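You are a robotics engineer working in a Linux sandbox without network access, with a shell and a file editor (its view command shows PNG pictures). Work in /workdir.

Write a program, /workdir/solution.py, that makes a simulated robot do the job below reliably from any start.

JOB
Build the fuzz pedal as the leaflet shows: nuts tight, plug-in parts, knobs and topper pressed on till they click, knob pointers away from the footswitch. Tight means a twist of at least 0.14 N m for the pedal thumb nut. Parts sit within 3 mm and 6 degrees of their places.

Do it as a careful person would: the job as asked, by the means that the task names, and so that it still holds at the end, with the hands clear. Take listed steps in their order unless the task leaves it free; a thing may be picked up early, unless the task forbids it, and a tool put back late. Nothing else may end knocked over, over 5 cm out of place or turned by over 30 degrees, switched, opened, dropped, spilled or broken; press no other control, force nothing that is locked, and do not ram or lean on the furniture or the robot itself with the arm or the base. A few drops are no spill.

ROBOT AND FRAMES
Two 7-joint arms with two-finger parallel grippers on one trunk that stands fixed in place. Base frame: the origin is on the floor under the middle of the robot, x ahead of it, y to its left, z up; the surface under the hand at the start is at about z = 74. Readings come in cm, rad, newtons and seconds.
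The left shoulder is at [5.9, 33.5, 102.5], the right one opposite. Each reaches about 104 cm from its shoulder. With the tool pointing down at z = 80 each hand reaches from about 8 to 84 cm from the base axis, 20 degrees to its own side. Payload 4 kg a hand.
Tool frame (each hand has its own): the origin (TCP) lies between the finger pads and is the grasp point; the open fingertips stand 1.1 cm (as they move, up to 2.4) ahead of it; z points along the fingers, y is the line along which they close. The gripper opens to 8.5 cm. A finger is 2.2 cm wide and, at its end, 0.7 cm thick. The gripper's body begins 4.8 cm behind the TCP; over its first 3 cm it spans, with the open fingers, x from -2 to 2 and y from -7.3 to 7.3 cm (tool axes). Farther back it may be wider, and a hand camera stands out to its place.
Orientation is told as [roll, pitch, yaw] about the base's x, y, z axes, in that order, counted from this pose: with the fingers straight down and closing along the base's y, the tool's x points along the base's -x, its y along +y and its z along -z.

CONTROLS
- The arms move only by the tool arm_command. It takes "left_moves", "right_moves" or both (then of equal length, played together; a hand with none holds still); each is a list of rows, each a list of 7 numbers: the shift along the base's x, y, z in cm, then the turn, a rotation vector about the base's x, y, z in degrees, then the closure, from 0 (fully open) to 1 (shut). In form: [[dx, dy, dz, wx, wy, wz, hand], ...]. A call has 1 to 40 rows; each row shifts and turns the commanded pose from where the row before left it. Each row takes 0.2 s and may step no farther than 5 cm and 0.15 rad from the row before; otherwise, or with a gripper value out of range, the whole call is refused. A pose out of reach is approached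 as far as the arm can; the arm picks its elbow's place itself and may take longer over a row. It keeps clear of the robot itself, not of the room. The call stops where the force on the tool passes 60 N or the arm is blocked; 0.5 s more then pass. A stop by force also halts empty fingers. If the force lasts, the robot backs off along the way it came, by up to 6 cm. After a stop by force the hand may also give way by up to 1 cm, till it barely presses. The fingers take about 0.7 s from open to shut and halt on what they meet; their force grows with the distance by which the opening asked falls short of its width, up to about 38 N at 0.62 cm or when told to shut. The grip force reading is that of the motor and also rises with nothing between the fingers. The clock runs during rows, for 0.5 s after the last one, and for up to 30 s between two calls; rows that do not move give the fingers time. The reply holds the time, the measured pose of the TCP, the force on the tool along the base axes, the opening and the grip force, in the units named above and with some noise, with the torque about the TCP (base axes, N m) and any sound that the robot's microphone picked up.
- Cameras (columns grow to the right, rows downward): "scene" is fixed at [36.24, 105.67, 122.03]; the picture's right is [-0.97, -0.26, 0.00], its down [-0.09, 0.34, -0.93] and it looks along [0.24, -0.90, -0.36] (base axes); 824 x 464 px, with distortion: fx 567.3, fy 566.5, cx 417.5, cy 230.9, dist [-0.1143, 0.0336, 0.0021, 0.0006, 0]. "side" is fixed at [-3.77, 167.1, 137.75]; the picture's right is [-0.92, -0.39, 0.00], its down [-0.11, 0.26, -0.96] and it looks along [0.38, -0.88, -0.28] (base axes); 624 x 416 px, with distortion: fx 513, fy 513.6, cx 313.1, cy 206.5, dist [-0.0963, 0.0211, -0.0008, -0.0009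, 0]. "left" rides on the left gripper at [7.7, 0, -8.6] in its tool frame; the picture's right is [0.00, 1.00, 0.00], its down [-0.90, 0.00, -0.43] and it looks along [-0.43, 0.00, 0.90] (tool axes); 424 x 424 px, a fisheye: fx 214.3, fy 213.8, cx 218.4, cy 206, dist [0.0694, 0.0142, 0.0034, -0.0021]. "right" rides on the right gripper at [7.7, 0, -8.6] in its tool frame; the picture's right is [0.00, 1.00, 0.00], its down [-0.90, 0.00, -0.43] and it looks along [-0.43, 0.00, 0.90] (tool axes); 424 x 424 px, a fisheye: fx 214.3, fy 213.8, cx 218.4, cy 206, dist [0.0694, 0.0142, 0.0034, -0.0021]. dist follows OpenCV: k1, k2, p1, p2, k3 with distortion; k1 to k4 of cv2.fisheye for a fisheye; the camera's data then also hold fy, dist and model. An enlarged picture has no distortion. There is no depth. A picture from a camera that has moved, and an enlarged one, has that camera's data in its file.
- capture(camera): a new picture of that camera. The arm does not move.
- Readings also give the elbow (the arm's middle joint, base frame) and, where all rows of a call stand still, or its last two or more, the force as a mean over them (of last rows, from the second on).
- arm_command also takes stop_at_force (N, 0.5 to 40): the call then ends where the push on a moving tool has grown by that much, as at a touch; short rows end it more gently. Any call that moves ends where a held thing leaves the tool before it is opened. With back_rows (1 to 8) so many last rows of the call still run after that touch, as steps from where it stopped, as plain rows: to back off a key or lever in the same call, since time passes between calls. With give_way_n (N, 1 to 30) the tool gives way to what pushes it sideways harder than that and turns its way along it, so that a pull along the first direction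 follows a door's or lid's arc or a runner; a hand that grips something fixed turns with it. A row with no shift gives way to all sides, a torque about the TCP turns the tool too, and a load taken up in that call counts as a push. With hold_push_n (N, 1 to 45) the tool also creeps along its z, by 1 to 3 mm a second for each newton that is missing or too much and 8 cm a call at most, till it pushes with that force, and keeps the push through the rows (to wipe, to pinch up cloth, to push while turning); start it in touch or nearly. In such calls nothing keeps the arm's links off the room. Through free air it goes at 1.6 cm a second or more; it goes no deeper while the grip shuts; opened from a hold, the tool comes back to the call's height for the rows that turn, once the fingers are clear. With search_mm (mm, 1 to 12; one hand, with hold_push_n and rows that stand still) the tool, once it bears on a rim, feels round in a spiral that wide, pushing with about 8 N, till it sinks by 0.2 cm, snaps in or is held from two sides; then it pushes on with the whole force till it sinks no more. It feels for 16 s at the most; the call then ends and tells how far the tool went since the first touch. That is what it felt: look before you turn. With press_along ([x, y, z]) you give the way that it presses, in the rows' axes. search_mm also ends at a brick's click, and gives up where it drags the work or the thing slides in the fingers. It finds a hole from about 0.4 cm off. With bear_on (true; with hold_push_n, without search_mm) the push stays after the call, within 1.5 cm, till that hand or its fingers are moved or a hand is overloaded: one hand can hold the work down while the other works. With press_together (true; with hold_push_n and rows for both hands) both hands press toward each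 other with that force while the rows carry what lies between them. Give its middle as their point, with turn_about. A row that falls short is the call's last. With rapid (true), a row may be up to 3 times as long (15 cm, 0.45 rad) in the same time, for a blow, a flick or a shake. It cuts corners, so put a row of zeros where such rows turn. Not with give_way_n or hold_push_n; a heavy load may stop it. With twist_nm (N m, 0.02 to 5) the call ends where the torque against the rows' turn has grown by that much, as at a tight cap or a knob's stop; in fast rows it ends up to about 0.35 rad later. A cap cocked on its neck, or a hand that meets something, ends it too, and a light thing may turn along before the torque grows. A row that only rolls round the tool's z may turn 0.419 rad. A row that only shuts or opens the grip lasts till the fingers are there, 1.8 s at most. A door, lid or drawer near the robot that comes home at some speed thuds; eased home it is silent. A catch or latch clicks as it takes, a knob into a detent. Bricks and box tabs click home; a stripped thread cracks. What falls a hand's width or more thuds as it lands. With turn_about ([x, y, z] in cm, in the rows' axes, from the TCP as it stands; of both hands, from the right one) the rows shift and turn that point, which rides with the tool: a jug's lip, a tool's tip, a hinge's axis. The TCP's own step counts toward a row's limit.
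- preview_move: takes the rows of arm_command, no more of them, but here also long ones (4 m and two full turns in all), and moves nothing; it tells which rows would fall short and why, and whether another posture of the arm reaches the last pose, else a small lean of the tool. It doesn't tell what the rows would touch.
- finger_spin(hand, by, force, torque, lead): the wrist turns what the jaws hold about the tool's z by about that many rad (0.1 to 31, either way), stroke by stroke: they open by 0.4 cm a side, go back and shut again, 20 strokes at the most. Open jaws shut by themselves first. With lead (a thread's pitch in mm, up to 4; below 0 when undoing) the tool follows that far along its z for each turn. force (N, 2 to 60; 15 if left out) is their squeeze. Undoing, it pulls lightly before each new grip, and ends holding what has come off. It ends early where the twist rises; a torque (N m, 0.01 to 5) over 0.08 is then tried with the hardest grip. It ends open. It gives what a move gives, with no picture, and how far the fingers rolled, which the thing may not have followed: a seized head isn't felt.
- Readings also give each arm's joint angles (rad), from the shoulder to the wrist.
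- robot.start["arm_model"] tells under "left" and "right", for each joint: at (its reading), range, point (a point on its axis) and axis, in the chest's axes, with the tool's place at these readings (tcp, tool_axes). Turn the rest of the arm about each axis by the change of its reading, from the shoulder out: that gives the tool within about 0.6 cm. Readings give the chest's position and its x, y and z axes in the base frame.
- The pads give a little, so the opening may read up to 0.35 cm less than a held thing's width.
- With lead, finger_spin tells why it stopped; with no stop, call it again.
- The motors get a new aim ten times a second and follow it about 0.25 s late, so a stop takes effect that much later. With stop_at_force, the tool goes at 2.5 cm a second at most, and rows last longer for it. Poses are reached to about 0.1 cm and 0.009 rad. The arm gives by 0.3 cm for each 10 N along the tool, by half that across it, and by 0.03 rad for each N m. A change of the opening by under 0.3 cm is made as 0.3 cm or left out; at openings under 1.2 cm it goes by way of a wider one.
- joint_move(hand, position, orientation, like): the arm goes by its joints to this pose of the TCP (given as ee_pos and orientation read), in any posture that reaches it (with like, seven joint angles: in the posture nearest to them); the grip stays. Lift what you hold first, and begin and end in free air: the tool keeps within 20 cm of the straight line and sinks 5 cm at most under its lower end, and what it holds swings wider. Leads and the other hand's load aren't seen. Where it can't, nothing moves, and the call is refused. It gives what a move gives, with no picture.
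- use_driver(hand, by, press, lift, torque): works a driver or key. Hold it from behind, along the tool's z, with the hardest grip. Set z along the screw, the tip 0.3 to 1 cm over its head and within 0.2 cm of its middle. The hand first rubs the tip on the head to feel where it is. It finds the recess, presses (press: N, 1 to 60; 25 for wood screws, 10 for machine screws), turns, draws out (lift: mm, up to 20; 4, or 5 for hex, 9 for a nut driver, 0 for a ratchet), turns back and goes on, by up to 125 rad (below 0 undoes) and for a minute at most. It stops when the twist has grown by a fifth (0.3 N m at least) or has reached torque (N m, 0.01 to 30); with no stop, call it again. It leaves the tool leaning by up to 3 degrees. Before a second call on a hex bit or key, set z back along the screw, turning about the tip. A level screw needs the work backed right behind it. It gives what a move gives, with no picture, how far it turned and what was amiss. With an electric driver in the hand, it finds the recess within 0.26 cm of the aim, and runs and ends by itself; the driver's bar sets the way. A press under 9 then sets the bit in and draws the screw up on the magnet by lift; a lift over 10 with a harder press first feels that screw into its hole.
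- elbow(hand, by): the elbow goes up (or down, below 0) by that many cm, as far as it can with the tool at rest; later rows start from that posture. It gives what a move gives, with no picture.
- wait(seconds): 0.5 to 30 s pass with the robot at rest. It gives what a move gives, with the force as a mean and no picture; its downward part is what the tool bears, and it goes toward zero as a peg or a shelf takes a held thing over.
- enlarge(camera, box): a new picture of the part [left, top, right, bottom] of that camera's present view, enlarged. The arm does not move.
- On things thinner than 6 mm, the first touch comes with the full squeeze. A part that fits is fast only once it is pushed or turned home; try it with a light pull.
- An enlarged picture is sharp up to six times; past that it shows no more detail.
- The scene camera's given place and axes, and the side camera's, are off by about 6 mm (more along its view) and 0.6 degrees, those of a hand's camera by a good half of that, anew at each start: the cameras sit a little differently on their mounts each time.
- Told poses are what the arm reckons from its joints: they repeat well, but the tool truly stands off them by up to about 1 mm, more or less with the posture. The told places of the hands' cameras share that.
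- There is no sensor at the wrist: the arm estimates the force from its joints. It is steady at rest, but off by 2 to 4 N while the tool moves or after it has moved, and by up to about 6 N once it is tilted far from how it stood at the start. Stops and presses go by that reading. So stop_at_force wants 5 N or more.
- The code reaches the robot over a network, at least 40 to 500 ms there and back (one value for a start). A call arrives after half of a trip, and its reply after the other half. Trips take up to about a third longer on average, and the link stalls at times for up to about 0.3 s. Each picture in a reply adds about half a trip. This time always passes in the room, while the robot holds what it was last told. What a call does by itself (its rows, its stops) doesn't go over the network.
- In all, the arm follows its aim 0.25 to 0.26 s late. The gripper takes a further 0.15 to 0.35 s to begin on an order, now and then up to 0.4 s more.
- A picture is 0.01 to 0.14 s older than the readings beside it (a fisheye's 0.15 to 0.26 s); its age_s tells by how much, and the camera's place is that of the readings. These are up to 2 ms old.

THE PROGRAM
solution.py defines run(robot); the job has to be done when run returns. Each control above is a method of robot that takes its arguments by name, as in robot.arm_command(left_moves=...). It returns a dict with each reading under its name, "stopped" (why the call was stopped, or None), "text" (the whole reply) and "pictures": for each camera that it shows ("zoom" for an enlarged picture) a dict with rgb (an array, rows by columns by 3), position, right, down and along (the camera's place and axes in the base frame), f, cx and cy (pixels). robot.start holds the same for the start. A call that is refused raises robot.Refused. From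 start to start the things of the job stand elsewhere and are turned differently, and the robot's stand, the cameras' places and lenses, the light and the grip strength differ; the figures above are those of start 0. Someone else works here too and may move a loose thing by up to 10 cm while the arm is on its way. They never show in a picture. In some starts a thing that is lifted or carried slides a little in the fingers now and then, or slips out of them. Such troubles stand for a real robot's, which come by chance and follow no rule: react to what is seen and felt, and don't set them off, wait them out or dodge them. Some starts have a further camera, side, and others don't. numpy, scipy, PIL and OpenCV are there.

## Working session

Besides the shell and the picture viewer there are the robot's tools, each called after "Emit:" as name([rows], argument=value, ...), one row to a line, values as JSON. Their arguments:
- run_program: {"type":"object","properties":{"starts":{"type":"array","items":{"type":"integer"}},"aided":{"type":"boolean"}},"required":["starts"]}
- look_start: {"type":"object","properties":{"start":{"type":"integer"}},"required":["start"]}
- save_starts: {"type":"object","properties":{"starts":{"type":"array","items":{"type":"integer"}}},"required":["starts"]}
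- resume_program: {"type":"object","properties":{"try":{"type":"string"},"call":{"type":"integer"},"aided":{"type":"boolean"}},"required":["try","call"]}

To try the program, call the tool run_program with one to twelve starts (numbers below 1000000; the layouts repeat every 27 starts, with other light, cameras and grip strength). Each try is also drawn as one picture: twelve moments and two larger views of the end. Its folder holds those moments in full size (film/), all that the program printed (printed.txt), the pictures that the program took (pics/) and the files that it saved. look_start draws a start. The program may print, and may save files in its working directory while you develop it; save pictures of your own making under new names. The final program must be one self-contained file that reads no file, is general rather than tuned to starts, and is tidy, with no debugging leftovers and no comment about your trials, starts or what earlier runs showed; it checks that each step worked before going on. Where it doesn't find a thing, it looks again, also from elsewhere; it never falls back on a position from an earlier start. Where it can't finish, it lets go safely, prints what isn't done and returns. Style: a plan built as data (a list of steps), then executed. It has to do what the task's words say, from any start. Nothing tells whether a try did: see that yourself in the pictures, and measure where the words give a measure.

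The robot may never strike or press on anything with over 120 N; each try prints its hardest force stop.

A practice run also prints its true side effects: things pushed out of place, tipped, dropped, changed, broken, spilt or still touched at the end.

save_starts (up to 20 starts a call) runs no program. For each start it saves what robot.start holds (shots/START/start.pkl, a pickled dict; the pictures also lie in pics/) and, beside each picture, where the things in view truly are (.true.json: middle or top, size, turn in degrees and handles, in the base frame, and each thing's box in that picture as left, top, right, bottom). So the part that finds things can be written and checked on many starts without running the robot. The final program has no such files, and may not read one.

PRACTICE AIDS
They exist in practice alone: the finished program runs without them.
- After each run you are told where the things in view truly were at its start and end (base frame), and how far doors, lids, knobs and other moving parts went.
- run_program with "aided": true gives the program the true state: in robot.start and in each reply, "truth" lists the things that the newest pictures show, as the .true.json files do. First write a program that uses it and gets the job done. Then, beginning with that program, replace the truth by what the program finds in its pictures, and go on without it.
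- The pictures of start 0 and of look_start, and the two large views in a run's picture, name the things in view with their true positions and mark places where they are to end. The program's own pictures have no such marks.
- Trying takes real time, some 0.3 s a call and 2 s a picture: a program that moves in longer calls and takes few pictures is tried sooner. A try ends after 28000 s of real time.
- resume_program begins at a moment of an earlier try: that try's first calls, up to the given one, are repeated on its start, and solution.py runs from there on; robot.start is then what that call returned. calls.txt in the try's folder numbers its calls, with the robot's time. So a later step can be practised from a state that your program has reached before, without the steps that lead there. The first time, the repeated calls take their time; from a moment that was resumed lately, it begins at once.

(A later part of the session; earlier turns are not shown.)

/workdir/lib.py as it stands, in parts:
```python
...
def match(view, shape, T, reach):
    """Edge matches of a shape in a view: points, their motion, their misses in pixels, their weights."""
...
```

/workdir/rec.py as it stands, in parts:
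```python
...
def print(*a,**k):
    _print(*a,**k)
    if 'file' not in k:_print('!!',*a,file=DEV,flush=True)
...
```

```bash
cd /workdir && cat src/p15_models.py rec.py full.py
```

```text
# ---------------------------------------------------------------------------- the gripper

PAD_HALF = 1.1
FULL_OPENING = 8.53


def tip_of(opening):
    """How far the fingertips stand ahead of the TCP; they swing on links 5.75 cm long."""
    return float(np.sqrt(5.75 ** 2 - (opening / 2 - 0.57) ** 2) - 3.3)


def gripper_boxes(opening):
    tip, inner = tip_of(opening), opening / 2
    boxes = [Box((-2, 2), (-4.2, 4.2), (-4.8, -10)), Box((-3.8, 3.8), (-3.8, 3.8), (-9.8, -20)),
             Box((-5.6, -3), (-1.7, 1.7), (-8, -12.2)), Box((6, 8.8), (-1.4, 1.4), (-8.4, -12)),
             Box((3, 9.8), (-1.4, 1.4), (-9.6, -13)), Box((0, 7.7), (-4.6, 4.6), (-13.8, -17)),
             Box((-4.8, 4.8), (-4.8, 4.8), (-20, -36))]
    for s in (-1, 1):
        boxes += [Box((-PAD_HALF, PAD_HALF), (s * inner, s * (inner + 0.68)), (tip, tip - 3.8)),
                  Box((-0.85, 0.85), (s * (inner + 0.6), s * (inner + 1.35)), (tip - 0.65, tip - 3.8)),
                  Box((-1.4, 1.4), (s * (inner + 0.1), s * (inner + 2.2)), (tip - 3.7, tip - 5)),
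                  Box((-1.7, 1.7), (s * (inner + 0.1), s * (inner + 3.5)), (tip - 4.4, tip - 6.5)),
                  Box((-2, 2), (s * min(inner + 0.05, 1.5), s * (6.4 + opening / 8)), (tip - 6, -10))]
    return boxes


def gripper_shape(opening):
    shape = Shape()
    shape.solid = gripper_boxes(opening)[7:] + gripper_boxes(opening)[:1]
    return shape


def pad_marks(opening):
    """The lines of the two finger pads that the hand's camera sees."""
    tip, marks = tip_of(opening), []
    for s in (-1, 1):
        y = s * opening / 2
        marks += [Stroke((x, y + s * d, tip - 3.6), (x, y + s * d, tip - 0.7)) for x, d in ((1.1, 0.149), (1.1, 0.657), (-1.1, 0))]
        marks += [Stroke((1.1, y + s * 0.25, tip - 3.747), (1.1, y + s * 0.6, tip - 3.747)),
                  Stroke((1, y + s * 0.05, tip - 0.194), (1, y + s * 0.55, tip - 0.194))]
    return Shape(marks=marks, step=0.015)


# ---------------------------------------------------------------------------- the parts

POSTS = [(7, 5), (7, -5), (-7, 5), (-7, -5)]
POTS = [(3.6, 3.4), (3.6, 0), (3.6, -3.4)]
SOCKETS = [(0.6, 4.2), (0.6, -4.2)]
MODULE_SOCKET, CRADLE, FOOTSWITCH = (0.6, 0), (-2.6, 0), (-5.8, 0)
BOARD_TOP, FACE_TOP, POST_TOP = 1.36, 4.2, 5.3
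UNDERSIDE = [(2, 0)]


@dataclass(eq=False)
class Kind:
    """A sort of part. same lists the half turns that leave it as it was; round ones also spin freely."""
    name: str
    shape: Shape
    colours: tuple
    same: tuple = ()
    round: bool = False

    @cached_property
    def hull(self):
        """Points all over the part, its pins or legs included."""
        return np.concatenate([self.shape.skin] + PRONGS.get(self, []))


def spacer_shape():
    return Shape([Cone(0.7, -0.6, 0.6)], [Ring(0.3, 0.6), Ring(0.3, -0.6, side=-1)])


def nut_shape():
    return Shape([Cone(1.035, -0.3, 0.6), Cone(0.645, -0.6, -0.3, rims=(True, False))],
                 [Ring(0.28, 0.6), Ring(0.28, -0.6, side=-1)])


def transistor_shape():
    legs = [Stroke((*xy, -0.68), (*xy, -1.08)) for xy in 0.2 * circle(0.2, 1)[0][::2, :2]]
    return Shape([Cone(0.45, -0.49, 0.575, rims=(False, True)), Cone(0.51, -0.6, -0.49, sides=False)],
                 hints=legs, step=0.06)


def module_shape():
    pins = [Stroke((0, y + side, -0.7), (0, y + side, -1.12)) for y in np.linspace(-0.7, 0.7, 6) for side in (-0.06, 0.06)]
    return Shape([Box((-0.59, 0.59), (-1.09, 1.09), (-0.64, 0.64))], hints=pins, step=0.08)


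def battery_shape():
    band = []
    for y, s in itertools.product((-0.65, 0.65), (-1, 1)):
        band += [Stroke((-1.2, y, s * 0.85), (1.2, y, s * 0.85), s * Z), Stroke((s * 1.3, y, -0.75), (s * 1.3, y, 0.75), s * X)]
    return Shape([Box((-1.265, 1.265), (-2.37, 2.37), (-0.815, 0.815))], band)


def knob_shape():
    return Shape([Cone(1.08, -0.9, 0.88, top=0.97)], [Ring(0.33, -0.9, side=-1)])


def base_shape():
    posts = [Cone(0.24, 0.3, 5.15, xy, rims=(False, False)) for xy in POSTS]
    return Shape([Box((-8.5, 8.5), (-6.5, 6.5), (-0.3, 0), UNDERSIDE)] + posts,
                 bulk=[Cone(0.2, 5.1, POST_TOP, xy) for xy in POSTS], step=0.12)


def board_shape():
    (m, _), (c, _), (f, _), z = MODULE_SOCKET, CRADLE, FOOTSWITCH, BOARD_TOP
    solids = [Box((-8.1, 8.1), (-6.1, 6.1), (z - 0.16, z), UNDERSIDE), Box((f - 0.9, f + 0.9), (-0.9, 0.9), (z, z + 1.8)),
              Box((m - 0.6, m + 0.6), (-1.1, 1.1), (z, z + 0.6), UNDERSIDE),
              Cone(0.5, z + 3.4, z + 4.4, FOOTSWITCH, rims=(False, False))]
    solids += [Cone(0.6, z, z + 0.6, xy, rims=(False, True), sides=False) for xy in SOCKETS]
    solids += [Cone(0.85, z, z + 1.3, xy, rims=(False, True), sides=False) for xy in POTS]
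    solids += [Cone(0.3, z + 3.1, z + 4.15, xy, rims=(False, False)) for xy in POTS]
    marks = [Ring(0.3, z, xy) for xy in POSTS] + [Ring(0.3, z + 0.6, xy) for xy in SOCKETS]
    bulk = [Cone(0.35, z + 1.3, z + 3.1, xy) for xy in POTS] + [Cone(0.6, z + 1.8, z + 3.4, FOOTSWITCH)]
    for s in (-1, 1):
        bulk += [Box((c - 1.6, c + 1.6), (s * 2.5, s * 2.7), (z, z + 0.6))]
        bulk += [Box((c + t * 1.4, c + t * 1.6), (s * 0.8, s * 2.7), (z, z + 0.6)) for t in (-1, 1)]
    return Shape(solids, marks, bulk, step=0.12)


def frame_shape():
    walls, marks = [], []
    for s in (-1, 1):
        walls += [Box((-8.5, 8.5), (s * 6.25, s * 6.5), (0, 4)), Box((s * 8.25, s * 8.5), (-6.5, 6.5), (0, 4)),
                  Box((-1.8, 1.8), (s * 6.5, s * 6.75), (1.3, 2.7))]
        for x, y, z, inward in ((8.5, 6.5, 4, 0), (8.25, 6.25, 4, 0), (8.5, 6.5, 0, -1), (8.25, 6.25, 0, 1)):
            marks += [Stroke((-x, s * y, z), (x, s * y, z), -s * inward * Y if inward else Z),
                      Stroke((s * x, -y, z), (s * x, y, z), -s * inward * X if inward else Z)]
    return Shape(marks=marks, bulk=walls, step=0.12)


def face_shape():
    z = FACE_TOP
    holes = [Ring(0.3, z, xy) for xy in POSTS] + [Ring(0.45, z, xy) for xy in POTS] + [Ring(0.7, z, FOOTSWITCH)]
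    handle = [Box((0.15, 0.85), (-3.8, 3.8), (z + 1.7, z + 2.4))] + [Cone(0.35, z, z + 1.7, (0.5, y)) for y in (-3.5, 3.5)]
    return Shape([Box((-8.5, 8.5), (-6.5, 6.5), (z - 0.2, z), UNDERSIDE)], holes, handle, step=0.12)


SPACER = Kind("spacer", spacer_shape(), ("pale",), (X,), True)
NUT = Kind("thumb nut", nut_shape(), ("gold",), (), True)
TRANSISTOR = Kind("transistor", transistor_shape(), (), (), True)
MODULE = Kind("module", module_shape(), ("red",), (Z,))
BATTERY = Kind("battery", battery_shape(), ("gold", "dark"), (X, Y, Z))
TOPPER = Kind("topper", Shape([Cone(1.25, -0.6, 0.6, top=1.12)], [Ring(0.54, -0.6, side=-1)]), (), (), True)
BLACK_KNOB, TEAL_KNOB, RED_KNOB = (Kind(f"{name} knob", knob_shape(), (colour,), (), True)
                                   for name, colour in (("black", "dark"), ("teal", "teal"), ("red", "red")))
BASE = Kind("base", base_shape(), ("dark",), (Z,))
BOARD = Kind("circuit board", board_shape(), ("green",))
FRAME = Kind("wall frame", frame_shape(), ("orange",), (Z,))
FACE = Kind("face plate", face_shape(), ("pale",))
HOLDER = Kind("holder", Shape([Box((-1.5, 1.5), (-6.3, 6.3), (0, 0.8), UNDERSIDE)], step=0.12), ("dark",), (Z,))
RESTS = Kind("rests", Shape(bulk=[Box((-8.6, 8.6), (-4.2, 4.2), (0, 0.95))]), ())
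MAT = Kind("mat", Shape(bulk=[Box((-16, 16), (-38, 38), (-1.1, 0))]), ("blue",))
KNOBS = [BLACK_KNOB, TEAL_KNOB, RED_KNOB]
SMALL_KINDS = [SPACER, NUT, *KNOBS, TOPPER, TRANSISTOR, MODULE, BATTERY]

# The big parts: half their length and width, and the height of their origin over the mat as they lie ready.
PLATES = {BASE: ((8.5, 6.5), 1.08), BOARD: ((8.1, 6.1), 1.07 - BOARD_TOP), FRAME: ((8.5, 6.5), 0.0),
          FACE: ((8.5, 6.5), 1.2 - FACE_TOP), HOLDER: ((1.5, 6.3), 0.0)}
SLABS = {BASE: 0.0, BOARD: BOARD_TOP, FACE: FACE_TOP}

# Pins and legs, as corner points.
PRONGS = {TRANSISTOR: [Cone(0.27, -1.1, -0.6).skin(0.3)], MODULE: [Box((-0.2, 0.2), (-0.78, 0.78), (-1.15, -0.64)).skin(0.3)]}
import pickle as _pickle, time as _time, sys as _s
np.set_printoptions(precision=3,suppress=True,linewidth=200)
class Enough(BaseException):pass
DEV=open('dev.txt','w')
def dbg(*a):
    print(*a,file=DEV);DEV.flush()
def near(r,h):
    p=np.array(r[h+'_ee_pos']);T=[t for t in r.get('truth') or [] if max(t['size'])<6 and np.linalg.norm(t['centre']-p)<3.6]
    if not T or r[h+'_gripper_force']<5:return ''
    t=min(T,key=lambda t:np.linalg.norm(t['centre']-p));return f"T{t['centre']}^{t['tilt']}".replace(' ','')
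class Rec:
    """dev only: logs every call, and every view"""
    def __init__(s,robot,n0=0,cap=3000):
        s._r=robot;s.start=robot.start;s.cap=cap
        if 'arm_model' not in s.start or 'left' not in s.start.get('pictures',{}):
            base=_pickle.load(open(globals().get('BASE_PKL','/workdir/shots/0/start.pkl'),'rb'));s.start={**base,**robot.start,'pictures':base['pictures']}
        s.Refused=robot.Refused;s.n=n0;s.f=open('log.pkl','wb');s.last=robot.start;s.truth={};s.t0=_time.time()
        s._put('start',{},robot.start)
    def _put(s,name,k,r):
        q={a:b for a,b in r.items() if a!='pictures'}
        _pickle.dump((s.n,name,k,q),s.f);s.f.flush()
        s.last=r
    def __getattr__(s,name):
        def f(**k):
            if _time.time()-s.t0>s.cap:raise Enough()
            r=getattr(s._r,name)(**k);s.n+=1;s._put(name,k,r)
            if name!='enlarge':
                h=k.get('hand') or ('left' if 'left_moves' in k else 'right')
                fr=_s._getframe(1);names=[]
                while fr and len(names)<3:
                    if fr.f_code.co_name not in('call','follow','slide','go_over','wrapped'):names.append(fr.f_code.co_name)
                    fr=fr.f_back
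                snd=' '.join(l for l in r['text'].split('\n') if not l.startswith(('t:','left_','right_','chest','left joints','right joints','head pan','stops so far')))
                dbg(f"  {s.n} t{r['t']:.0f} {'<'.join(names[:2])} {h[0]}",np.array(r[h+'_ee_pos']),'F',np.array(r[h+'_force']),'w',r[h+'_opening'],near(r,h),snd.replace("the force on the tool changed by as much as was asked; the commanded pose now lies on the row's line, as far along as the tool got",'FORCE')[:300])
            return r
        return f
_views=open('views.pkl','wb')
_look=Hand.look
def _rlook(self,*a,**k):
    v=_look(self,*a,**k);r=self.rig.robot
    v.n=r.n;fr=_s._getframe(1)
    while fr.f_code.co_name in('picture','pictures'):fr=fr.f_back
    _pickle.dump(dict(n=r.n,hand=self.name,tag=globals().get('TAG') or fr.f_code.co_name,camera=v.camera,tool=v.tool,opening=v.opening,f=v.f,cx=v.centre[0],cy=v.centre[1],truth=r.last.get('truth'),jpg=cv2.imencode('.png',v.rgb)[1]),_views);_views.flush()
    return v
Hand.look=_rlook
KIND={k.name:k for k in SMALL_KINDS+list(PLATES)+[RESTS]}
_fits=open('fits.pkl','wb');_fit=refit
def refit(views,shape,T,*a,**k):
    r=_fit(views,shape,T,*a,**k);who=_s._getframe(1).f_code.co_name
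    if who in WATCH:
        name=[n for n,kk in KIND.items() if kk.shape is shape]+['S:'+kk.name for kk,sh in SIGHTS.items() if sh is shape]+['T:'+kk.name for kk,sh in TIPS.items() if sh is shape]+['?']
        _pickle.dump(dict(n=[v.n for v in views],who=who,shape=name[0],T0=T,T=r.pose,score=r.score,tool=who=='look_at_load'),_fits);_fits.flush()
        dbg(f'  {views[-1].n} fit {who} {name[0]} {r.score:.2f} n{r.points} d',r.pose[:3,3]-T[:3,3],'r',(rotvec(r.pose[:3,:3]@T[:3,:3].T)/DEG).round(1),'at',r.pose[:3,3])
    return r
WATCH={'confirm','look_at_load','sight_pedal','look_at_seat','sight_seat'}
_rec=recognise
def recognise(views,place,kinds):
    t=_time.process_time();f=_rec(views,place,kinds)
    dbg(f'  {views[0].n} rec {place[:2].round(1)} '+' '.join('%s %.2f t%d;'%(k.name,r.score,angle(r.pose[:3,2],Z)/DEG) for k,r in f[:2])+' %.1fs'%(_time.process_time()-t))
    return f
def tilt_of(R):return round(np.arcsin(R[2,0])/DEG)
def az_of(R):return round(yaw_of(np.cross(R[:,1],Z)*-1)/DEG)
def desc(m,T):
    a=(T@inv(m.held))[:3,:3];b=(m.target@inv(m.held))[:3,:3];g=at(m.held,m.grip.middle)
    return f'{m.hand.name[0]} c{m.cost:.1f} {az_of(a)}/{tilt_of(a)}>{az_of(b)}/{tilt_of(b)} ({g[0]:.2f},{tip_of(m.grip.width)-g[2]:.2f}) w{m.grip.width:.2f}'
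_pick=Handler.pick_up
def _rpick(self,thing,move):
    dbg('PICK',thing.kind.name,thing.place,'t%.0f'%(angle(thing.pose[:3,2],Z)/DEG),desc(move,thing.pose),'->',move.target[:3,3],'t%.0f'%(angle(move.target[:3,2],Z)/DEG))
    return _pick(self,thing,move)
Handler.pick_up=_rpick
def save_state(b,i):
    B=b.bench
    _pickle.dump(dict(n=b.rig.robot.n,i=i,mounts=[h.mount for h in b.rig.hands],aims=[h.aim for h in b.rig.hands],closures=[h.closure for h in b.rig.hands],mat=B.mat.pose,pedal=B.pedal,built=[(k.name,T) for k,T in B.built],
        loose=[(t.kind.name,t.pose,t.aligned) for t in B.loose],fixtures=[(t.kind.name,t.pose) for t in B.fixtures],clutter=B.clutter.astype(np.float16),
        extra={k:v for k,v in vars(b).items() if k not in('rig','bench','wanted')}),open(f'state{i}.pkl','wb'))
    dbg(f'STATE {i} call {b.rig.robot.n} real {_time.time()-b.rig.robot.t0:.0f} cpu {_time.process_time():.0f}')
def load_state(b,f):
    S=_pickle.load(open(f,'rb'));B=b.bench
    for k,h in enumerate(b.rig.hands):
        h.mount=S['mounts'][k]
        if 'aims' in S:h.aim=S['aims'][k];h.closure=S['closures'][k]
    B.mat.pose=S['mat'];B.pedal=S['pedal'];B.clutter=S['clutter'].astype(np.float32)
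    B.loose=[Thing(KIND[n],T,a) for n,T,a in S['loose']];B.fixtures=[Thing(KIND[n],T) for n,T in S['fixtures']]
    if 'built' in S:B.built=[(KIND[n],T) for n,T in S['built']]
    vars(b).update(S.get('extra',{}));B.ready={t.kind:shifted(t.pose,.15*Z) for t in B.loose if t.kind in PLATES}
    return S
def tru(rig,*names):
    for t in rig.readings.get('truth') or []:
        if any(n in t['name'] for n in names) and t['centre'][2]>76.3:dbg('   T',t['name'],t['centre'],t['yaw'],t['tilt'])

_print=print
def print(*a,**k):
    _print(*a,**k)
    if 'file' not in k:_print('!!',*a,file=DEV,flush=True)
def dev_run(robot,first=0,last=99,state=None,n0=0,cap=5000):
    _pickle.dump(robot.start,open('start.pkl','wb'))
    b=Builder(Rig(Rec(robot,n0,cap)))
    if state:load_state(b,state);b.bench.astray=False
    try:
        for i,step in list(enumerate(PLAN))[first:last]:
            if i in globals().get('SKIP',()):continue
            dbg('== step',i,step)
            ok=b.perform(step,PLAN[i+1:])
            if step.kind:tru(b.rig,'base',step.kind.name.split()[-1])
            save_state(b,i+1)
            if not ok:
                print('FAILED',i,step)
                if step.kind in PLATES or step.kind is SPACER or step.kind is None:break
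            if globals().get('AFTER'):AFTER(b,i,step)
        else:print('built')
        b.withdraw()
    except Enough:print('TIME CAP')
    return b
_tk=Bench.take_stock
def _rtk(self,w):
    _tk(self,w);dbg('STOCK call',self.rig.robot.n,'lacking',[k.name for k in self.lacking(w,[*SMALL_KINDS,*PLATES])])
    save_state(type('B',(),dict(bench=self,rig=self.rig))(),'S%d'%self.rig.robot.n)
Bench.take_stock=_rtk

_pointer=pointer_of
def pointer_of(views,T):
    r=_pointer(views,T);who=_s._getframe(1).f_code.co_name
    if who in('look_at_seat','look_at_load','AFTER'):dbg(f'  {views[-1].n} pointer {who}',None if r is None else round(r/DEG,1))
    return r
ATTEMPTS=5
SKIP={14,15,16}
def AFTER(b,i,step):
    if step.kind in KNOBS:
      with suppress(Trouble):
        hand=min(b.rig.hands,key=lambda h:gap(h.pose,b.seat_of(step)))
        hand.slide(shifted(hand.aim,2.5*Z),rest=3)
        def see():
            b.sight_pedal(hand);seat=b.seat_of(step)
            view=b.bench.picture(hand,at(seat,step.kind.shape.skin),1.0,[step.kind])
            r=refit([view],step.kind.shape,seat,(0.15,0.35),(.4,.4,.1,.01,.01,.05))
            p=pointer_of([view],pose(r.pose[:3,3],seat[:3,:3]));dbg('POINTER',step.kind.name,None if p is None else round(p/DEG,1),'pedal',b.bench.pedal[:3,3],round(yaw_of(b.bench.pedal[:3,0])/DEG,1))
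        see()
        if step.kind is RED_KNOB and b.bench.pedal[1,3]>-5:
            th=Thing(step.kind,b.seat_of(step));P=Planner(b.bench,th,[t for t in b.bench.things if t.kind is not step.kind])
            m=P.transfer(P.picks(th.pose),[th.pose]);hand=m.hand
            b.hover(th.pose,m);b.take_hold(th,m)
            hand.follow([turned(hand.aim,k*1.5*DEG*Z,th.place) for k in range(1,7)],2,twist_nm=0.15)
            dbg('TURNED torque',hand.reading('torque'))
            b.let_go(hand);hand.slide(shifted(hand.aim,2.5*Z),rest=3);see()
_spin=Builder.spin
def spin(self,hand,by,**k):
    if by>0 and not getattr(self,'broke',0) and self.bench.pedal[1,3]<-4:
        self.broke=1;_spin(self,hand,6,**k);self.let_go(hand);raise Trouble('TEST interruption')
    return _spin(self,hand,by,**k)
Builder.spin=spin
def run(robot):dev_run(robot,cap=4500)
```

```bash
cd /workdir && cat pr.py sv.py; ls runs | tail -12; ls runs/025_start14; grep -h "POINTER\|TURNED" runs/025_start*/dev.txt | cut -c1-200
```

```text
import sys,re
for d in sys.argv[1:]:
    print('####',d);cur=''
    for l in open(f'runs/{d}/dev.txt'):
        if l.startswith(('== ','!!')) and 'press' in l:
            if cur:print(cur);cur=''
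            print(l.strip()[:100])
        m=re.match(r'\s+(\d+) t\d+ (\w+)<(press|push_with_fingertips) (\w) \[(.*?)\] F \[(.*?)\] w (\S+) (T\S+)?(.*)',l)
        if m and m[2] in('descend','push_home','wiggle'):
            p=list(map(float,m[5].split()));F=list(map(float,m[6].split()))
            if m[2]=='descend':
                if cur:print(cur)
                cur=f'  {m[1]} {m[3][:7]} {m[8]}';z0=p[2]
            cur+=f" {'W' if m[2]=='wiggle' else ''}{(z0-p[2])*100:.0f}@{F[2]:.0f}"+('*' if 'heard' in l else '')
            last=m[8]
            if 'heard' in l:cur+=f' {m[8]}'
    if cur:print(cur)
"""python3 sv.py rundir firstcall stateName [kind]: redo the survey's spots offline"""
from dv import *
import sys
from types import SimpleNamespace as NS
def bench_of(d,state,n0,ntiles=10):
    S=pickle.load(open(f'{d}/state{state}.pkl','rb'))
    rig=Rig(NS(start=pickle.load(open(d+'/start.pkl','rb'))));B=Bench(rig)
    B.mat.pose=S['mat'];B.pedal=S['pedal'];B.clutter=S['clutter'].astype(np.float32);B.astray=False
    B.loose=[Thing(KIND[n],T,a) for n,T,a in S['loose']];B.fixtures=[Thing(KIND[n],T) for n,T in S['fixtures']]
    B.built=[(KIND[n],T) for n,T in S['built']]
    if n0 is not None:
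        V=[]
        for r in iviews(d):
            if r['n']>=n0 and r['tag']=='photograph':V.append(mk(r))
            if len(V)==ntiles:break
        B.tiles=[Tile(v,m,B.mat.place[2]+.2) for v,m in zip(V,NEAR_TILES)]
    return B
if __name__=='__main__':
    B=bench_of('runs/'+sys.argv[1],sys.argv[3],int(sys.argv[2]))
    kinds=[k for k in SMALL_KINDS if len(sys.argv)<5 or sys.argv[4] in k.name]
    keep=B.loose;B.loose=[t for t in keep if t.kind in PLATES]
    rgb,src=mosaic(B.tiles);im=rgb[..., ::-1].copy()
    S=sorted(B.spots(False),key=lambda s:-s.promise(kinds))[:50]
    for s in S:
        r,c=cells(s.place);cv2.circle(im,(int(c),int(r)),14,(255,0,255),1)
    im=np.ascontiguousarray(im[::-1,::-1][150:720,150:1350])
    for s in S:
        r,c=cells(s.place);cv2.putText(im,f'{s.promise(kinds):.2f}',(1499-int(c)-150+10,799-int(r)-150),0,.4,(0,255,255),1)
    cv2.imwrite('pics/a.png',im)
024_start8
024_start9
025_start14
025_start15
025_start16
025_start17
025_start18
025_start19
025_start20
025_start21
025_start22
025_start23
calls.txt
dev.txt
film
film.png
fits.pkl
log.pkl
pics
printed.txt
solution.py
start.pkl
state1.pkl
state10.pkl
state11.pkl
state12.pkl
state13.pkl
state14.pkl
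state18.pkl
state19.pkl
state2.pkl
state20.pkl
state21.pkl
state22.pkl
state23.pkl
state3.pkl
state4.pkl
state5.pkl
state6.pkl
state7.pkl
state8.pkl
state9.pkl
stateS222.pkl
views.pkl
POINTER black knob 0.2 pedal [72.248  7.785 76.208] -0.5
POINTER teal knob 0.5 pedal [72.259  7.801 76.23 ] -0.4
POINTER red knob -0.2 pedal [72.177  7.769 76.255] -0.0
TURNED torque [0.22 0.02 0.45]
POINTER red knob 8.1 pedal [72.289  7.744 76.268] -0.2
POINTER black knob None pedal [71.858 -1.938 76.255] 0.7
POINTER teal knob -0.3 pedal [71.892 -1.958 76.227] 0.6
POINTER red knob -4.8 pedal [71.887 -1.985 76.251] 0.5
TURNED torque [ 0.12 -0.41 -0.04]
POINTER red knob 4.6 pedal [71.887 -2.    76.25 ] 0.7
POINTER black knob 2.0 pedal [72.094 -2.074 76.253] 1.1
POINTER teal knob -0.3 pedal [72.052 -2.082 76.238] 1.1
POINTER red knob 0.9 pedal [72.096 -2.117 76.243] 1.2
TURNED torque [-0.08  0.08  0.01]
POINTER red knob 6.6 pedal [72.086 -2.083 76.244] 1.1
POINTER black knob -3.1 pedal [72.445 -8.56  76.158] 0.4
POINTER teal knob -0.2 pedal [72.539 -8.561 76.207] 0.5
POINTER red knob -6.2 pedal [72.521 -8.552 76.209] 0.5
POINTER black knob -0.6 pedal [72.045 -2.316 76.25 ] 0.7
POINTER teal knob 1.5 pedal [71.941 -2.289 76.264] 0.6
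POINTER red knob 0.0 pedal [72.072 -2.28  76.279] 0.5
TURNED torque [ 0.01 -0.23 -0.27]
POINTER red knob 8.6 pedal [72.083 -2.313 76.28 ] 0.5
POINTER black knob -0.1 pedal [68.96  -1.963 76.203] 0.6
POINTER teal knob 0.6 pedal [68.94  -1.948 76.22 ] 0.5
POINTER red knob -0.5 pedal [68.964 -2.006 76.242] 0.6
TURNED torque [ 0.02 -0.03 -0.16]
POINTER red knob 8.4 pedal [68.994 -2.019 76.239] 0.6
POINTER black knob 0.0 pedal [68.874 -8.398 76.232] 6.1
POINTER teal knob 0.6 pedal [68.888 -8.414 76.265] 6.2
POINTER black knob 0.3 pedal [72.089 -1.971 76.253] 0.8
POINTER teal knob -0.4 pedal [72.086 -2.047 76.289] 0.7
POINTER red knob -0.1 pedal [72.126 -1.991 76.269] 0.8
TURNED torque [-0.31  0.03 -0.01]
POINTER red knob 8.7 pedal [72.102 -2.06  76.273] 0.8
```

```bash
cd /workdir && awk '/== step 22/,/POINTER/' runs/025_start18/dev.txt | cut -c1-170 | head -120
```

```text
== step 22 press the red knob
PICK red knob [ 60.265 -40.82   74.892] t0 r c2.2 -120/15>-31/15 (-0.75,0.60) w2.12 -> [75.579 -5.648 81.764] t0
  780 t1862 travel<hover r [ 60.09 -41.09  80.92] F [ 0.7 -1.3  0. ] w 2.99  
  781 fit confirm red knob 0.75 n125 d [ 0.023  0.025 -0.   ] r [0. 0. 0.] at [ 60.288 -40.795  74.892]
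  782 t1865 steady<take_hold r [ 60.11 -41.08  79.11] F [ 1.1 -0.6  1.2] w 2.99  
  783 t1867 descend<take_hold r [ 60.08 -41.03  76.92] F [ 1.2 -0.5  0.8] w 2.99  
  784 t1868 set_opening<take_hold r [ 60.08 -41.03  76.92] F [ 1.  -0.3  0.9] w 2.09  
  785 t1870 pick_up<_rpick r [ 60.05 -41.02  79.49] F [ 0.3  0.6 -2.1] w 2.09  
  786 t1875 travel<sight_seat r [73.85 -4.75 86.91] F [-0.4 -0.8 -1.3] w 2.09  
  788 fit sight_pedal S:face plate 0.82 n159 d [ 0.04  -0.028  0.001] r [-0.  0.  0.] at [71.981 -2.316 76.265]
  789 t1878 sight_seat<line_up r [69.7  -2.34 86.87] F [ 1.  -1.2 -0.3] w 2.09  
  790 fit sight_seat T:red knob 0.38 n298 d [ 0.011 -0.012 -0.017] r [-0.  0. -0.] at [75.632 -5.685 76.248]
  791 fit look_at_load red knob 0.72 n98 d [ 0.022  0.011 -0.025] r [-0.1 -1.3 -0. ] at [-0.793  0.011  1.858]
  791 fit look_at_load red knob 0.60 n99 d [-0.005  0.004  0.001] r [-0. -0. -0.] at [-0.82   0.004  1.884]
  791 pointer look_at_load -0.5
  792 t1881 line_up<plug_in r [75.77 -5.93 86.87] F [ 0.4 -0.2 -0.3] w 2.09  
  793 t1883 steady<line_up r [75.73 -5.94 85.26] F [-0.4 -0.4  1.8] w 2.09  
  794 t1885 steady<line_up r [75.83 -5.75 85.17] F [-0.9 -1.9  0.9] w 2.09  
  795 t1887 descend<sink r [75.87 -5.74 83.86] F [ 2.9 -1.5  2.8] w 2.09  
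  796 t1888 push_home<plug_in r [75.86 -5.73 83.7 ] F [ 1.8 -0.7  9.2] w 2.09  
  797 t1890 push_home<plug_in r [75.88 -5.71 83.69] F [ 1.1 -0.8 11.2] w 2.09  
  798 t1892 push_home<plug_in r [75.94 -5.72 83.68] F [ 0.4 -1.5 15.8] w 2.03  
  799 t1894 push_home<plug_in r [75.93 -5.71 83.7 ] F [ 2.1 -0.9  6.4] w 2.03  
  800 t1895 set_opening<let_go r [75.81 -5.74 83.4 ] F [-0.4  1.  -0.8] w 2.73  
  801 t1897 let_go<plug_in r [75.82 -5.74 85.88] F [-0.1 -0.5 -1.1] w 2.73  
  802 t1899 look_at_seat<press r [75.79 -5.74 88.39] F [-0.2 -1.4 -0.9] w 2.73  
  803 fit look_at_seat red knob 0.70 n126 d [ 0.069  0.059 -0.018] r [ 0.1  0.  -0. ] at [75.69  -5.614 81.747]
  803 pointer look_at_seat -10.0
!! Trying to press the red knob: the pointer of the red knob is askew.
  804 t1902 travel<pictures r [65.3  -2.63 92.72] F [ 2.  -0.8  0.7] w 2.73  
  806 t1905 travel<pictures r [ 70.11 -14.55  93.01] F [ 0.5 -1.2  0.7] w 2.73  
  808 t1908 travel<pictures r [76.1  -5.23 93.02] F [ 0.8 -1.8  0.7] w 2.73  
  805 rec [75.6 -5.7] red knob 0.91 t0; 1.3s
PICK red knob [75.706 -5.6   81.705] t0 l c1.5 -60/25>-50/25 (-0.75,0.60) w2.12 -> [75.621 -5.673 81.765] t0
  810 t1915 travel<hover r [ 45.76 -45.44 100.47] F [ 0.  -0.7  0. ] w 2.73  
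  811 t1919 travel<hover l [75.6  -5.48 87.7 ] F [-1.7  0.7 -0.2] w 2.99  
  812 fit confirm red knob 0.72 n126 d [0.005 0.021 0.   ] r [0. 0. 0.] at [75.712 -5.579 81.705]
  813 t1922 steady<take_hold l [75.62 -5.49 85.91] F [-1.2  1.7  0.9] w 2.99  
  814 t1924 descend<take_hold l [75.59 -5.46 83.66] F [-1.3  1.1  2.1] w 2.99  
  815 t1925 set_opening<take_hold l [75.62 -5.47 83.73] F [-0.8  0.9  2.1] w 2.15  
  816 t1927 pick_up<_rpick l [75.61 -5.51 86.26] F [-0.9  1.3 -0.3] w 2.15  
  817 t1929 travel<sight_seat l [74.11 -3.83 86.83] F [-0.7  0.9  1.6] w 2.15  
  819 fit sight_pedal S:face plate 0.88 n153 d [0.064 0.01  0.012] r [-0. -0. -0.] at [72.045 -2.306 76.277]
  820 t1932 sight_seat<line_up l [70.92 -0.21 86.79] F [-0.3  0.6  2.2] w 2.15  
  821 fit sight_seat T:red knob 0.64 n298 d [ 0.037  0.08  -0.206] r [-0.  0.  0.] at [75.721 -5.584 76.071]
  822 fit look_at_load red knob 0.74 n109 d [ 0.057  0.008 -0.1  ] r [-0.1 -1.8 -0. ] at [-0.669  0.008  1.796]
  822 fit look_at_load red knob 0.66 n109 d [-0.018  0.007 -0.007] r [ 0. -0.  0.] at [-0.744  0.007  1.889]
  822 pointer look_at_load -0.9
  823 t1935 line_up<plug_in l [75.53 -5.44 86.43] F [-1.9  2.2  1.2] w 2.15  
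  824 t1936 descend<line_up l [75.54 -5.44 85.69] F [-1.6  1.3  2.3] w 2.15  
  825 t1938 steady<line_up l [75.57 -5.47 84.93] F [-0.9  1.2  2.2] w 2.15  
  826 t1940 steady<line_up l [75.57 -5.42 84.83] F [-0.5  0.9  2.8] w 2.15  
  827 t1942 descend<sink l [75.6  -5.41 83.72] F [-0.7  1.   5.6] w 2.15  
  828 t1944 push_home<plug_in l [75.62 -5.4  83.71] F [-0.9  1.3  9. ] w 2.15  
  829 t1946 push_home<plug_in l [75.63 -5.41 83.7 ] F [-2.2  2.2 12.1] w 2.15  
  830 t1947 push_home<plug_in l [75.62 -5.42 83.67] F [-1.8  1.7 14.9] w 2.15  
  831 t1949 push_home<plug_in l [75.65 -5.41 83.7 ] F [-1.5  1.   7.2] w 2.15  
  832 t1951 set_opening<let_go l [75.62 -5.39 83.68] F [-0.5  0.9  2.2] w 2.93  
  833 t1952 let_go<plug_in l [75.61 -5.37 85.87] F [-2.6  0.6  0.7] w 2.93  
  834 t1954 look_at_seat<press l [75.58 -5.37 88.38] F [-1.9  0.9  0.7] w 2.93  
  835 fit look_at_seat red knob 0.75 n126 d [ 0.044  0.112 -0.002] r [0.1 0.  0. ] at [75.728 -5.552 81.776]
  835 pointer look_at_seat -0.3
  836 t1957 travel<push_with_fingertips l [75.64 -5.53 89.07] F [-0.9  1.2  1.2] w 0.0  
  837 t1959 steady<push_with_fingertips l [75.68 -5.52 86.21] F [-2.   0.1  3.8] w 0.0  
  838 t1961 steady<push_with_fingertips l [75.7  -5.57 86.42] F [-1.8  0.6  3.3] w 0.0  
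  839 t1963 descend<sink l [75.71 -5.63 85.23] F [-3.3  1.7  7.4] w 0.0  
  840 t1964 push_home<push_with_fingertips l [75.71 -5.64 85.22] F [-4.1  1.8  9.2] w 0.0  
  841 t1966 push_home<push_with_fingertips l [75.72 -5.65 85.21] F [-5.3  2.3 12.1] w 0.0  
  842 t1968 push_home<push_with_fingertips l [75.7  -5.65 85.19] F [-4.7  2.4 16.2] w 0.0  
  843 t1970 push_home<push_with_fingertips l [75.73 -5.68 85.15] F [-5.6  2.3 19.1] w 0.0  
  844 t1972 push_home<push_with_fingertips l [75.75 -5.68 85.11] F [-5.9  2.3 23.6] w 0.0  
  845 t1974 push_home<push_with_fingertips l [75.73 -5.68 85.02] F [-6.8  2.4 27.4] w 0.0  heard: snap
  846 t1976 push_home<push_with_fingertips l [75.68 -5.65 85.11] F [-3.8  2.   7.4] w 0.0  
  847 t1977 push_with_fingertips<press l [75.67 -5.52 87.1 ] F [-1.2  0.7  0.5] w 0.0  
  848 t1978 set_opening<push_with_fingertips l [75.68 -5.52 87.06] F [-1.3  0.7  0.7] w 2.99  
   T pedal base [72.1, -2.2, 78.3] -89.0 0
STATE 23 call 848 real 3769 cpu 200
  849 t1980 AFTER<dev_run l [75.69 -5.55 89.55] F [-1.2  2.5  1.4] w 2.99  
  850 fit sight_pedal S:face plate 0.96 n74 d [0.028 0.026 0.001] r [-0.  -0.  -0.1] at [72.072 -2.28  76.279]
POINTER red knob 0.0 pedal [72.072 -2.28  76.279] 0.5
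```

```bash
cd /workdir && for s in 14 15 16 18 21; do echo "#### $s"; cat runs/025_start$s/printed.txt | cut -c1-200 | tail -12; done; tail -3 runs/025_start14/calls.txt
```

```text
#### 14
Trying to screw the thumb nut: the pedal did not slide all the way.
Trying to press the red knob: the red knob does not click home.
built
#### 15
Trying to slide back: the pedal did not slide all the way.
Trying to press the topper: the right hand was stopped on its way: stopped in row 1 (right hand): the held thing left the tool; the commanded pose is now the measured one.
Trying to press the black knob: the fingers did not get the black knob.
Trying to press the black knob: the fingers did not get the black knob.
Trying to press the black knob: the fingers did not get the black knob.
Trying to press the black knob: the fingers did not get the black knob.
Trying to press the black knob: the fingers did not get the black knob.
FAILED 20 press the black knob
Trying to press the teal knob: the teal knob met something on its way to its seat.
Trying to press the teal knob: the teal knob does not sit in its seat.
Trying to press the red knob: the fingers did not get the red knob.
built
#### 16
Trying to lay the spacer: the spacer is no longer where it was.
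Trying to screw the thumb nut: the pedal did not slide all the way.
Trying to screw the thumb nut: the pedal did not slide all the way.
Trying to press the black knob: the black knob does not click home.
Trying to press the black knob: the black knob does not click home.
built
#### 18
Trying to screw the thumb nut: the pedal did not slide all the way.
Trying to screw the thumb nut: the pedal did not slide all the way.
Trying to screw the thumb nut: the nut did not come tight on the face plate.
Trying to screw the thumb nut: the thumb nut does not come to lie the right way.
Trying to press the red knob: the pointer of the red knob is askew.
built
#### 21
Trying to screw the thumb nut: the pedal did not slide all the way.
Trying to press the black knob: the pointer of the black knob is askew.
built
811 1754.8 s enlarge
812 1758.8 s arm_command
813 1760.5 s arm_command
```

```bash
cd /workdir && cat > pr.py <<'EOF'
import sys,re
for d in sys.argv[1:]:
    print('####',d);cur='';on=False
    for l in open(f'runs/{d}/dev.txt'):
        if l.startswith('== '):on='press' in l
        if not on:continue
        if l.startswith(('== ','!!','POINTER')) or 'pointer look' in l:
            if cur:print(cur);cur=''
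            print(l.strip()[:100])
        if l.startswith('PICK'):grip=l.split(' c',1)[1].split('->')[0]
        m=re.match(r'\s+(\d+) t\d+ (\w+)<(\w+) (\w) \[(.*?)\] F \[(.*?)\] w (\S+) (T\S+)?(.*)',l)
        if m and (m[2] in('push_home','wiggle') or m[3]=='sink'):
            p=list(map(float,m[5].split()));F=list(map(float,m[6].split()))
            if m[2]=='descend':
                if cur:print(cur)
                cur=f'  {m[1]} w{m[7]} {grip if float(m[7])>.3 else ""} z{p[2]}';z0=p[2]
            cur+=f" {'W' if m[2]=='wiggle' else ''}{(z0-p[2])*100:.0f}@{F[2]:.0f}"+('*' if 'heard' in l else '')
    if cur:print(cur)
EOF
python3 pr.py 025_start14 025_start16 025_start19 | cut -c1-220
```

```text
#### 025_start14
== step 7 press the module
  357 w2.21 5.1 -90/-55>0/35 (0.30,-0.30) w2.20  z81.25 0@2 3@8 10@12 15@16 18@19 59@23* 55@7
== step 8 press the transistor
  403 w0.91 6.4 -134/-55>-90/35 (0.60,0.00) w0.95  z80.9 0@5 8@8 19@12 44@14* 42@6
== step 9 press the transistor
  444 w0.91 6.4 -121/-55>60/35 (0.60,0.00) w0.95  z80.9 0@1 38@6* 38@7
== step 19 press the topper
  605 w2.37 2.2 0/30>0/30 (-0.75,0.30) w2.45  z84.31 0@1 3@8 4@12 7@15 5@6
  616 w0.0  z85.2 0@5 1@9 2@12 3@16 4@20 4@24 14@28* 11@7
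== step 20 press the black knob
633 pointer look_at_load None
653 pointer look_at_load 1.9
676 pointer look_at_load 0.8
  682 w2.08 1.1 -90/20>30/20 (-0.60,0.60) w2.12  z83.62 0@2 3@8 4@12 6@15 2@6
690 pointer look_at_seat 0.3
  694 w0.0  z85.22 0@1 4@9 8@11 18@16* 16@7
POINTER black knob 0.2 pedal [72.248  7.785 76.208] -0.5
== step 21 press the teal knob
715 pointer look_at_load -0.2
  720 w2.03 4.9 -90/15>28/15 (0.30,0.15) w2.12  z84.26 0@0 53@10 54@11 57@15 52@6
728 pointer look_at_seat 0.4
  731 w0.0  z85.2 0@2 3@9 4@12 5@15 15@19* 12@6
POINTER teal knob 0.5 pedal [72.259  7.801 76.23 ] -0.4
== step 22 press the red knob
755 pointer look_at_load -0.5
  760 w2.08 6.1 -105/30>57/30 (-0.90,0.00) w2.12  z84.19 0@3 3@8 4@12 5@15 1@6
768 pointer look_at_seat -0.4
  771 w0.0  z85.18 0@3 3@8 4@12 5@16 6@19 15@23 20@27 21@32 15@3 23@32 18@7
785 pointer look_at_seat -0.1
!! Trying to press the red knob: the red knob does not click home.
  788 w0.0  z85.1 0@-1 7@9 9@11 11@16 11@20 12@24 13@28* 8@8
POINTER red knob -0.2 pedal [72.177  7.769 76.255] -0.0
POINTER red knob 8.1 pedal [72.289  7.744 76.268] -0.2
!! built
#### 025_start16
== step 7 press the module
  323 w2.2 5.1 -135/-55>0/35 (0.30,-0.30) w2.20  z81.35 0@-1 7@9 12@12 14@15 12@6 W12@7 12@8 14@12 15@16 12@6 W12@6 13@9 14@13 15@16 17@20 14@6 W16@6 16@10 17@12 19@16 57@19* 56@6
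== step 8 press the transistor
  381 w0.92 6.4 -135/-55>-90/35 (0.60,0.00) w0.95  z80.97 0@-0 18@9 25@12 48@15* 46@6
== step 9 press the transistor
  423 w0.92 6.4 -119/-55>60/35 (0.60,0.00) w0.95  z80.83 0@1 36@8* 35@6
== step 19 press the topper
  615 w2.44 2.2 15/35>-47/35 (-0.75,0.30) w2.45  z84.55 0@-1*
== step 20 press the black knob
629 pointer look_at_load -0.2
  635 w2.12 1.1 -45/20>38/20 (-0.60,0.60) w2.12  z84.66 0@2 89@6 91@12 92@16 90@7
643 pointer look_at_seat 0.8
  646 w0.0  z85.28 0@2 3@9 4@12 6@15 14@19 19@24 20@28 14@1 23@31 17@4 18@5
660 pointer look_at_seat 1.9
!! Trying to press the black knob: the black knob does not click home.
  663 w0.0  z85.15 0@2 4@8 5@12 6@16 6@19 7@23 8@28 9@33 2@2 9@32 4@8
677 pointer look_at_seat 1.8
!! Trying to press the black knob: the black knob does not click home.
  680 w0.0  z85.14 0@1 2@8 3@12 4@16 5@20 7@24* 0@7
POINTER black knob 2.0 pedal [72.094 -2.074 76.253] 1.1
== step 21 press the teal knob
700 pointer look_at_load -65.0
723 pointer look_at_load -0.3
  728 w2.16 1.5 0/20>-43/20 (-0.75,0.45) w2.12  z83.85 0@0 3@9 4@12 5@15 2@6
736 pointer look_at_seat 0.1
  739 w0.0  z85.21 0@2 3@8 5@12 15@14* 13@6
POINTER teal knob -0.3 pedal [72.052 -2.082 76.238] 1.1
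== step 22 press the red knob
761 pointer look_at_load 0.2
  765 w2.16 2.7 105/25>-45/25 (-0.60,0.60) w2.12  z83.55 0@1 2@9 3@12 4@16 2@7
773 pointer look_at_seat 0.2
  777 w0.0  z85.24 0@2 3@8 4@12 9@15 19@20* 16@7
POINTER red knob 0.9 pedal [72.096 -2.117 76.243] 1.2
POINTER red knob 6.6 pedal [72.086 -2.083 76.244] 1.1
!! built
#### 025_start19
== step 7 press the module
  381 w2.18 5.1 -134/-55>0/35 (0.30,-0.30) w2.20  z81.35 0@-1 8@8 13@12 16@16 13@6 W13@6 14@9 15@12 16@15 13@6 W14@7 15@9 16@12 17@16 58@15* 56@6
== step 8 press the transistor
  434 w0.93 6.4 -134/-55>-90/35 (0.60,0.00) w0.95  z80.92 0@2 6@9 23@12 52@15* 48@6
== step 9 press the transistor
  457 w0.93 6.4 -116/-55>30/35 (0.60,0.00) w0.95  z81.01 0@-1 17@8 49@10* 48@6
== step 19 press the topper
  621 w2.37 2.4 15/40>60/40 (-0.75,0.30) w2.45  z84.66 0@-0 47@9 49@13 50@17 47@6 W48@6 48@9 49@11 50@16 48@6 W51@7 52@9 53@13 54@17 51@6 W51@6 52@9 54@13 54@16 52@6 W48@6 50@10 50@11 51@17 48@6
!! Trying to press the topper: the topper does not find its way in.
  672 w2.37 2.4 15/40>-47/40 (-0.75,0.30) w2.45  z84.23 0@1 3@9 5@13 7@17 4@6
  684 w0.0  z85.07 0@1 3@8 4@12 5@16 6@20 7@24 16@28* 14@6
== step 20 press the black knob
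701 pointer look_at_load -0.6
723 pointer look_at_load -0.8
  728 w2.07 0.9 75/15>15/15 (-0.60,0.60) w2.12  z83.54 0@2 2@8 3@12 4@15 2@7
736 pointer look_at_seat -0.2
  739 w0.0  z85.17 0@2 3@8 5@12 8@16 20@18* 15@7
POINTER black knob -0.1 pedal [68.96  -1.963 76.203] 0.6
== step 21 press the teal knob
761 pointer look_at_load -0.1
  766 w2.15 1.9 75/25>-43/25 (-0.60,0.60) w2.12  z83.53 0@2 2@8 3@12 4@16 1@7
774 pointer look_at_seat -0.0
  778 w0.0  z85.15 0@-0 2@9 3@12 6@16 20@19* 17@7
POINTER teal knob 0.6 pedal [68.94  -1.948 76.22 ] 0.5
== step 22 press the red knob
800 pointer look_at_load -0.2
  806 w2.07 1.6 -105/10>-30/10 (-0.75,0.60) w2.12  z83.69 0@-0 6@9 7@12 15@16 13@7
814 pointer look_at_seat -4.7
!! Trying to press the red knob: the pointer of the red knob is askew.
834 pointer look_at_load -0.5
  840 w2.15 0.5 -45/20>-40/20 (-0.60,0.90) w2.12  z83.36 0@-0 4@9 5@12 5@15 1@7
848 pointer look_at_seat -0.2
  852 w0.0  z85.18 0@-1 5@9 8@12 14@15 22@20* 17@8
POINTER red knob -0.5 pedal [68.964 -2.006 76.242] 0.6
POINTER red knob 8.4 pedal [68.994 -2.019 76.239] 0.6
!! built
```

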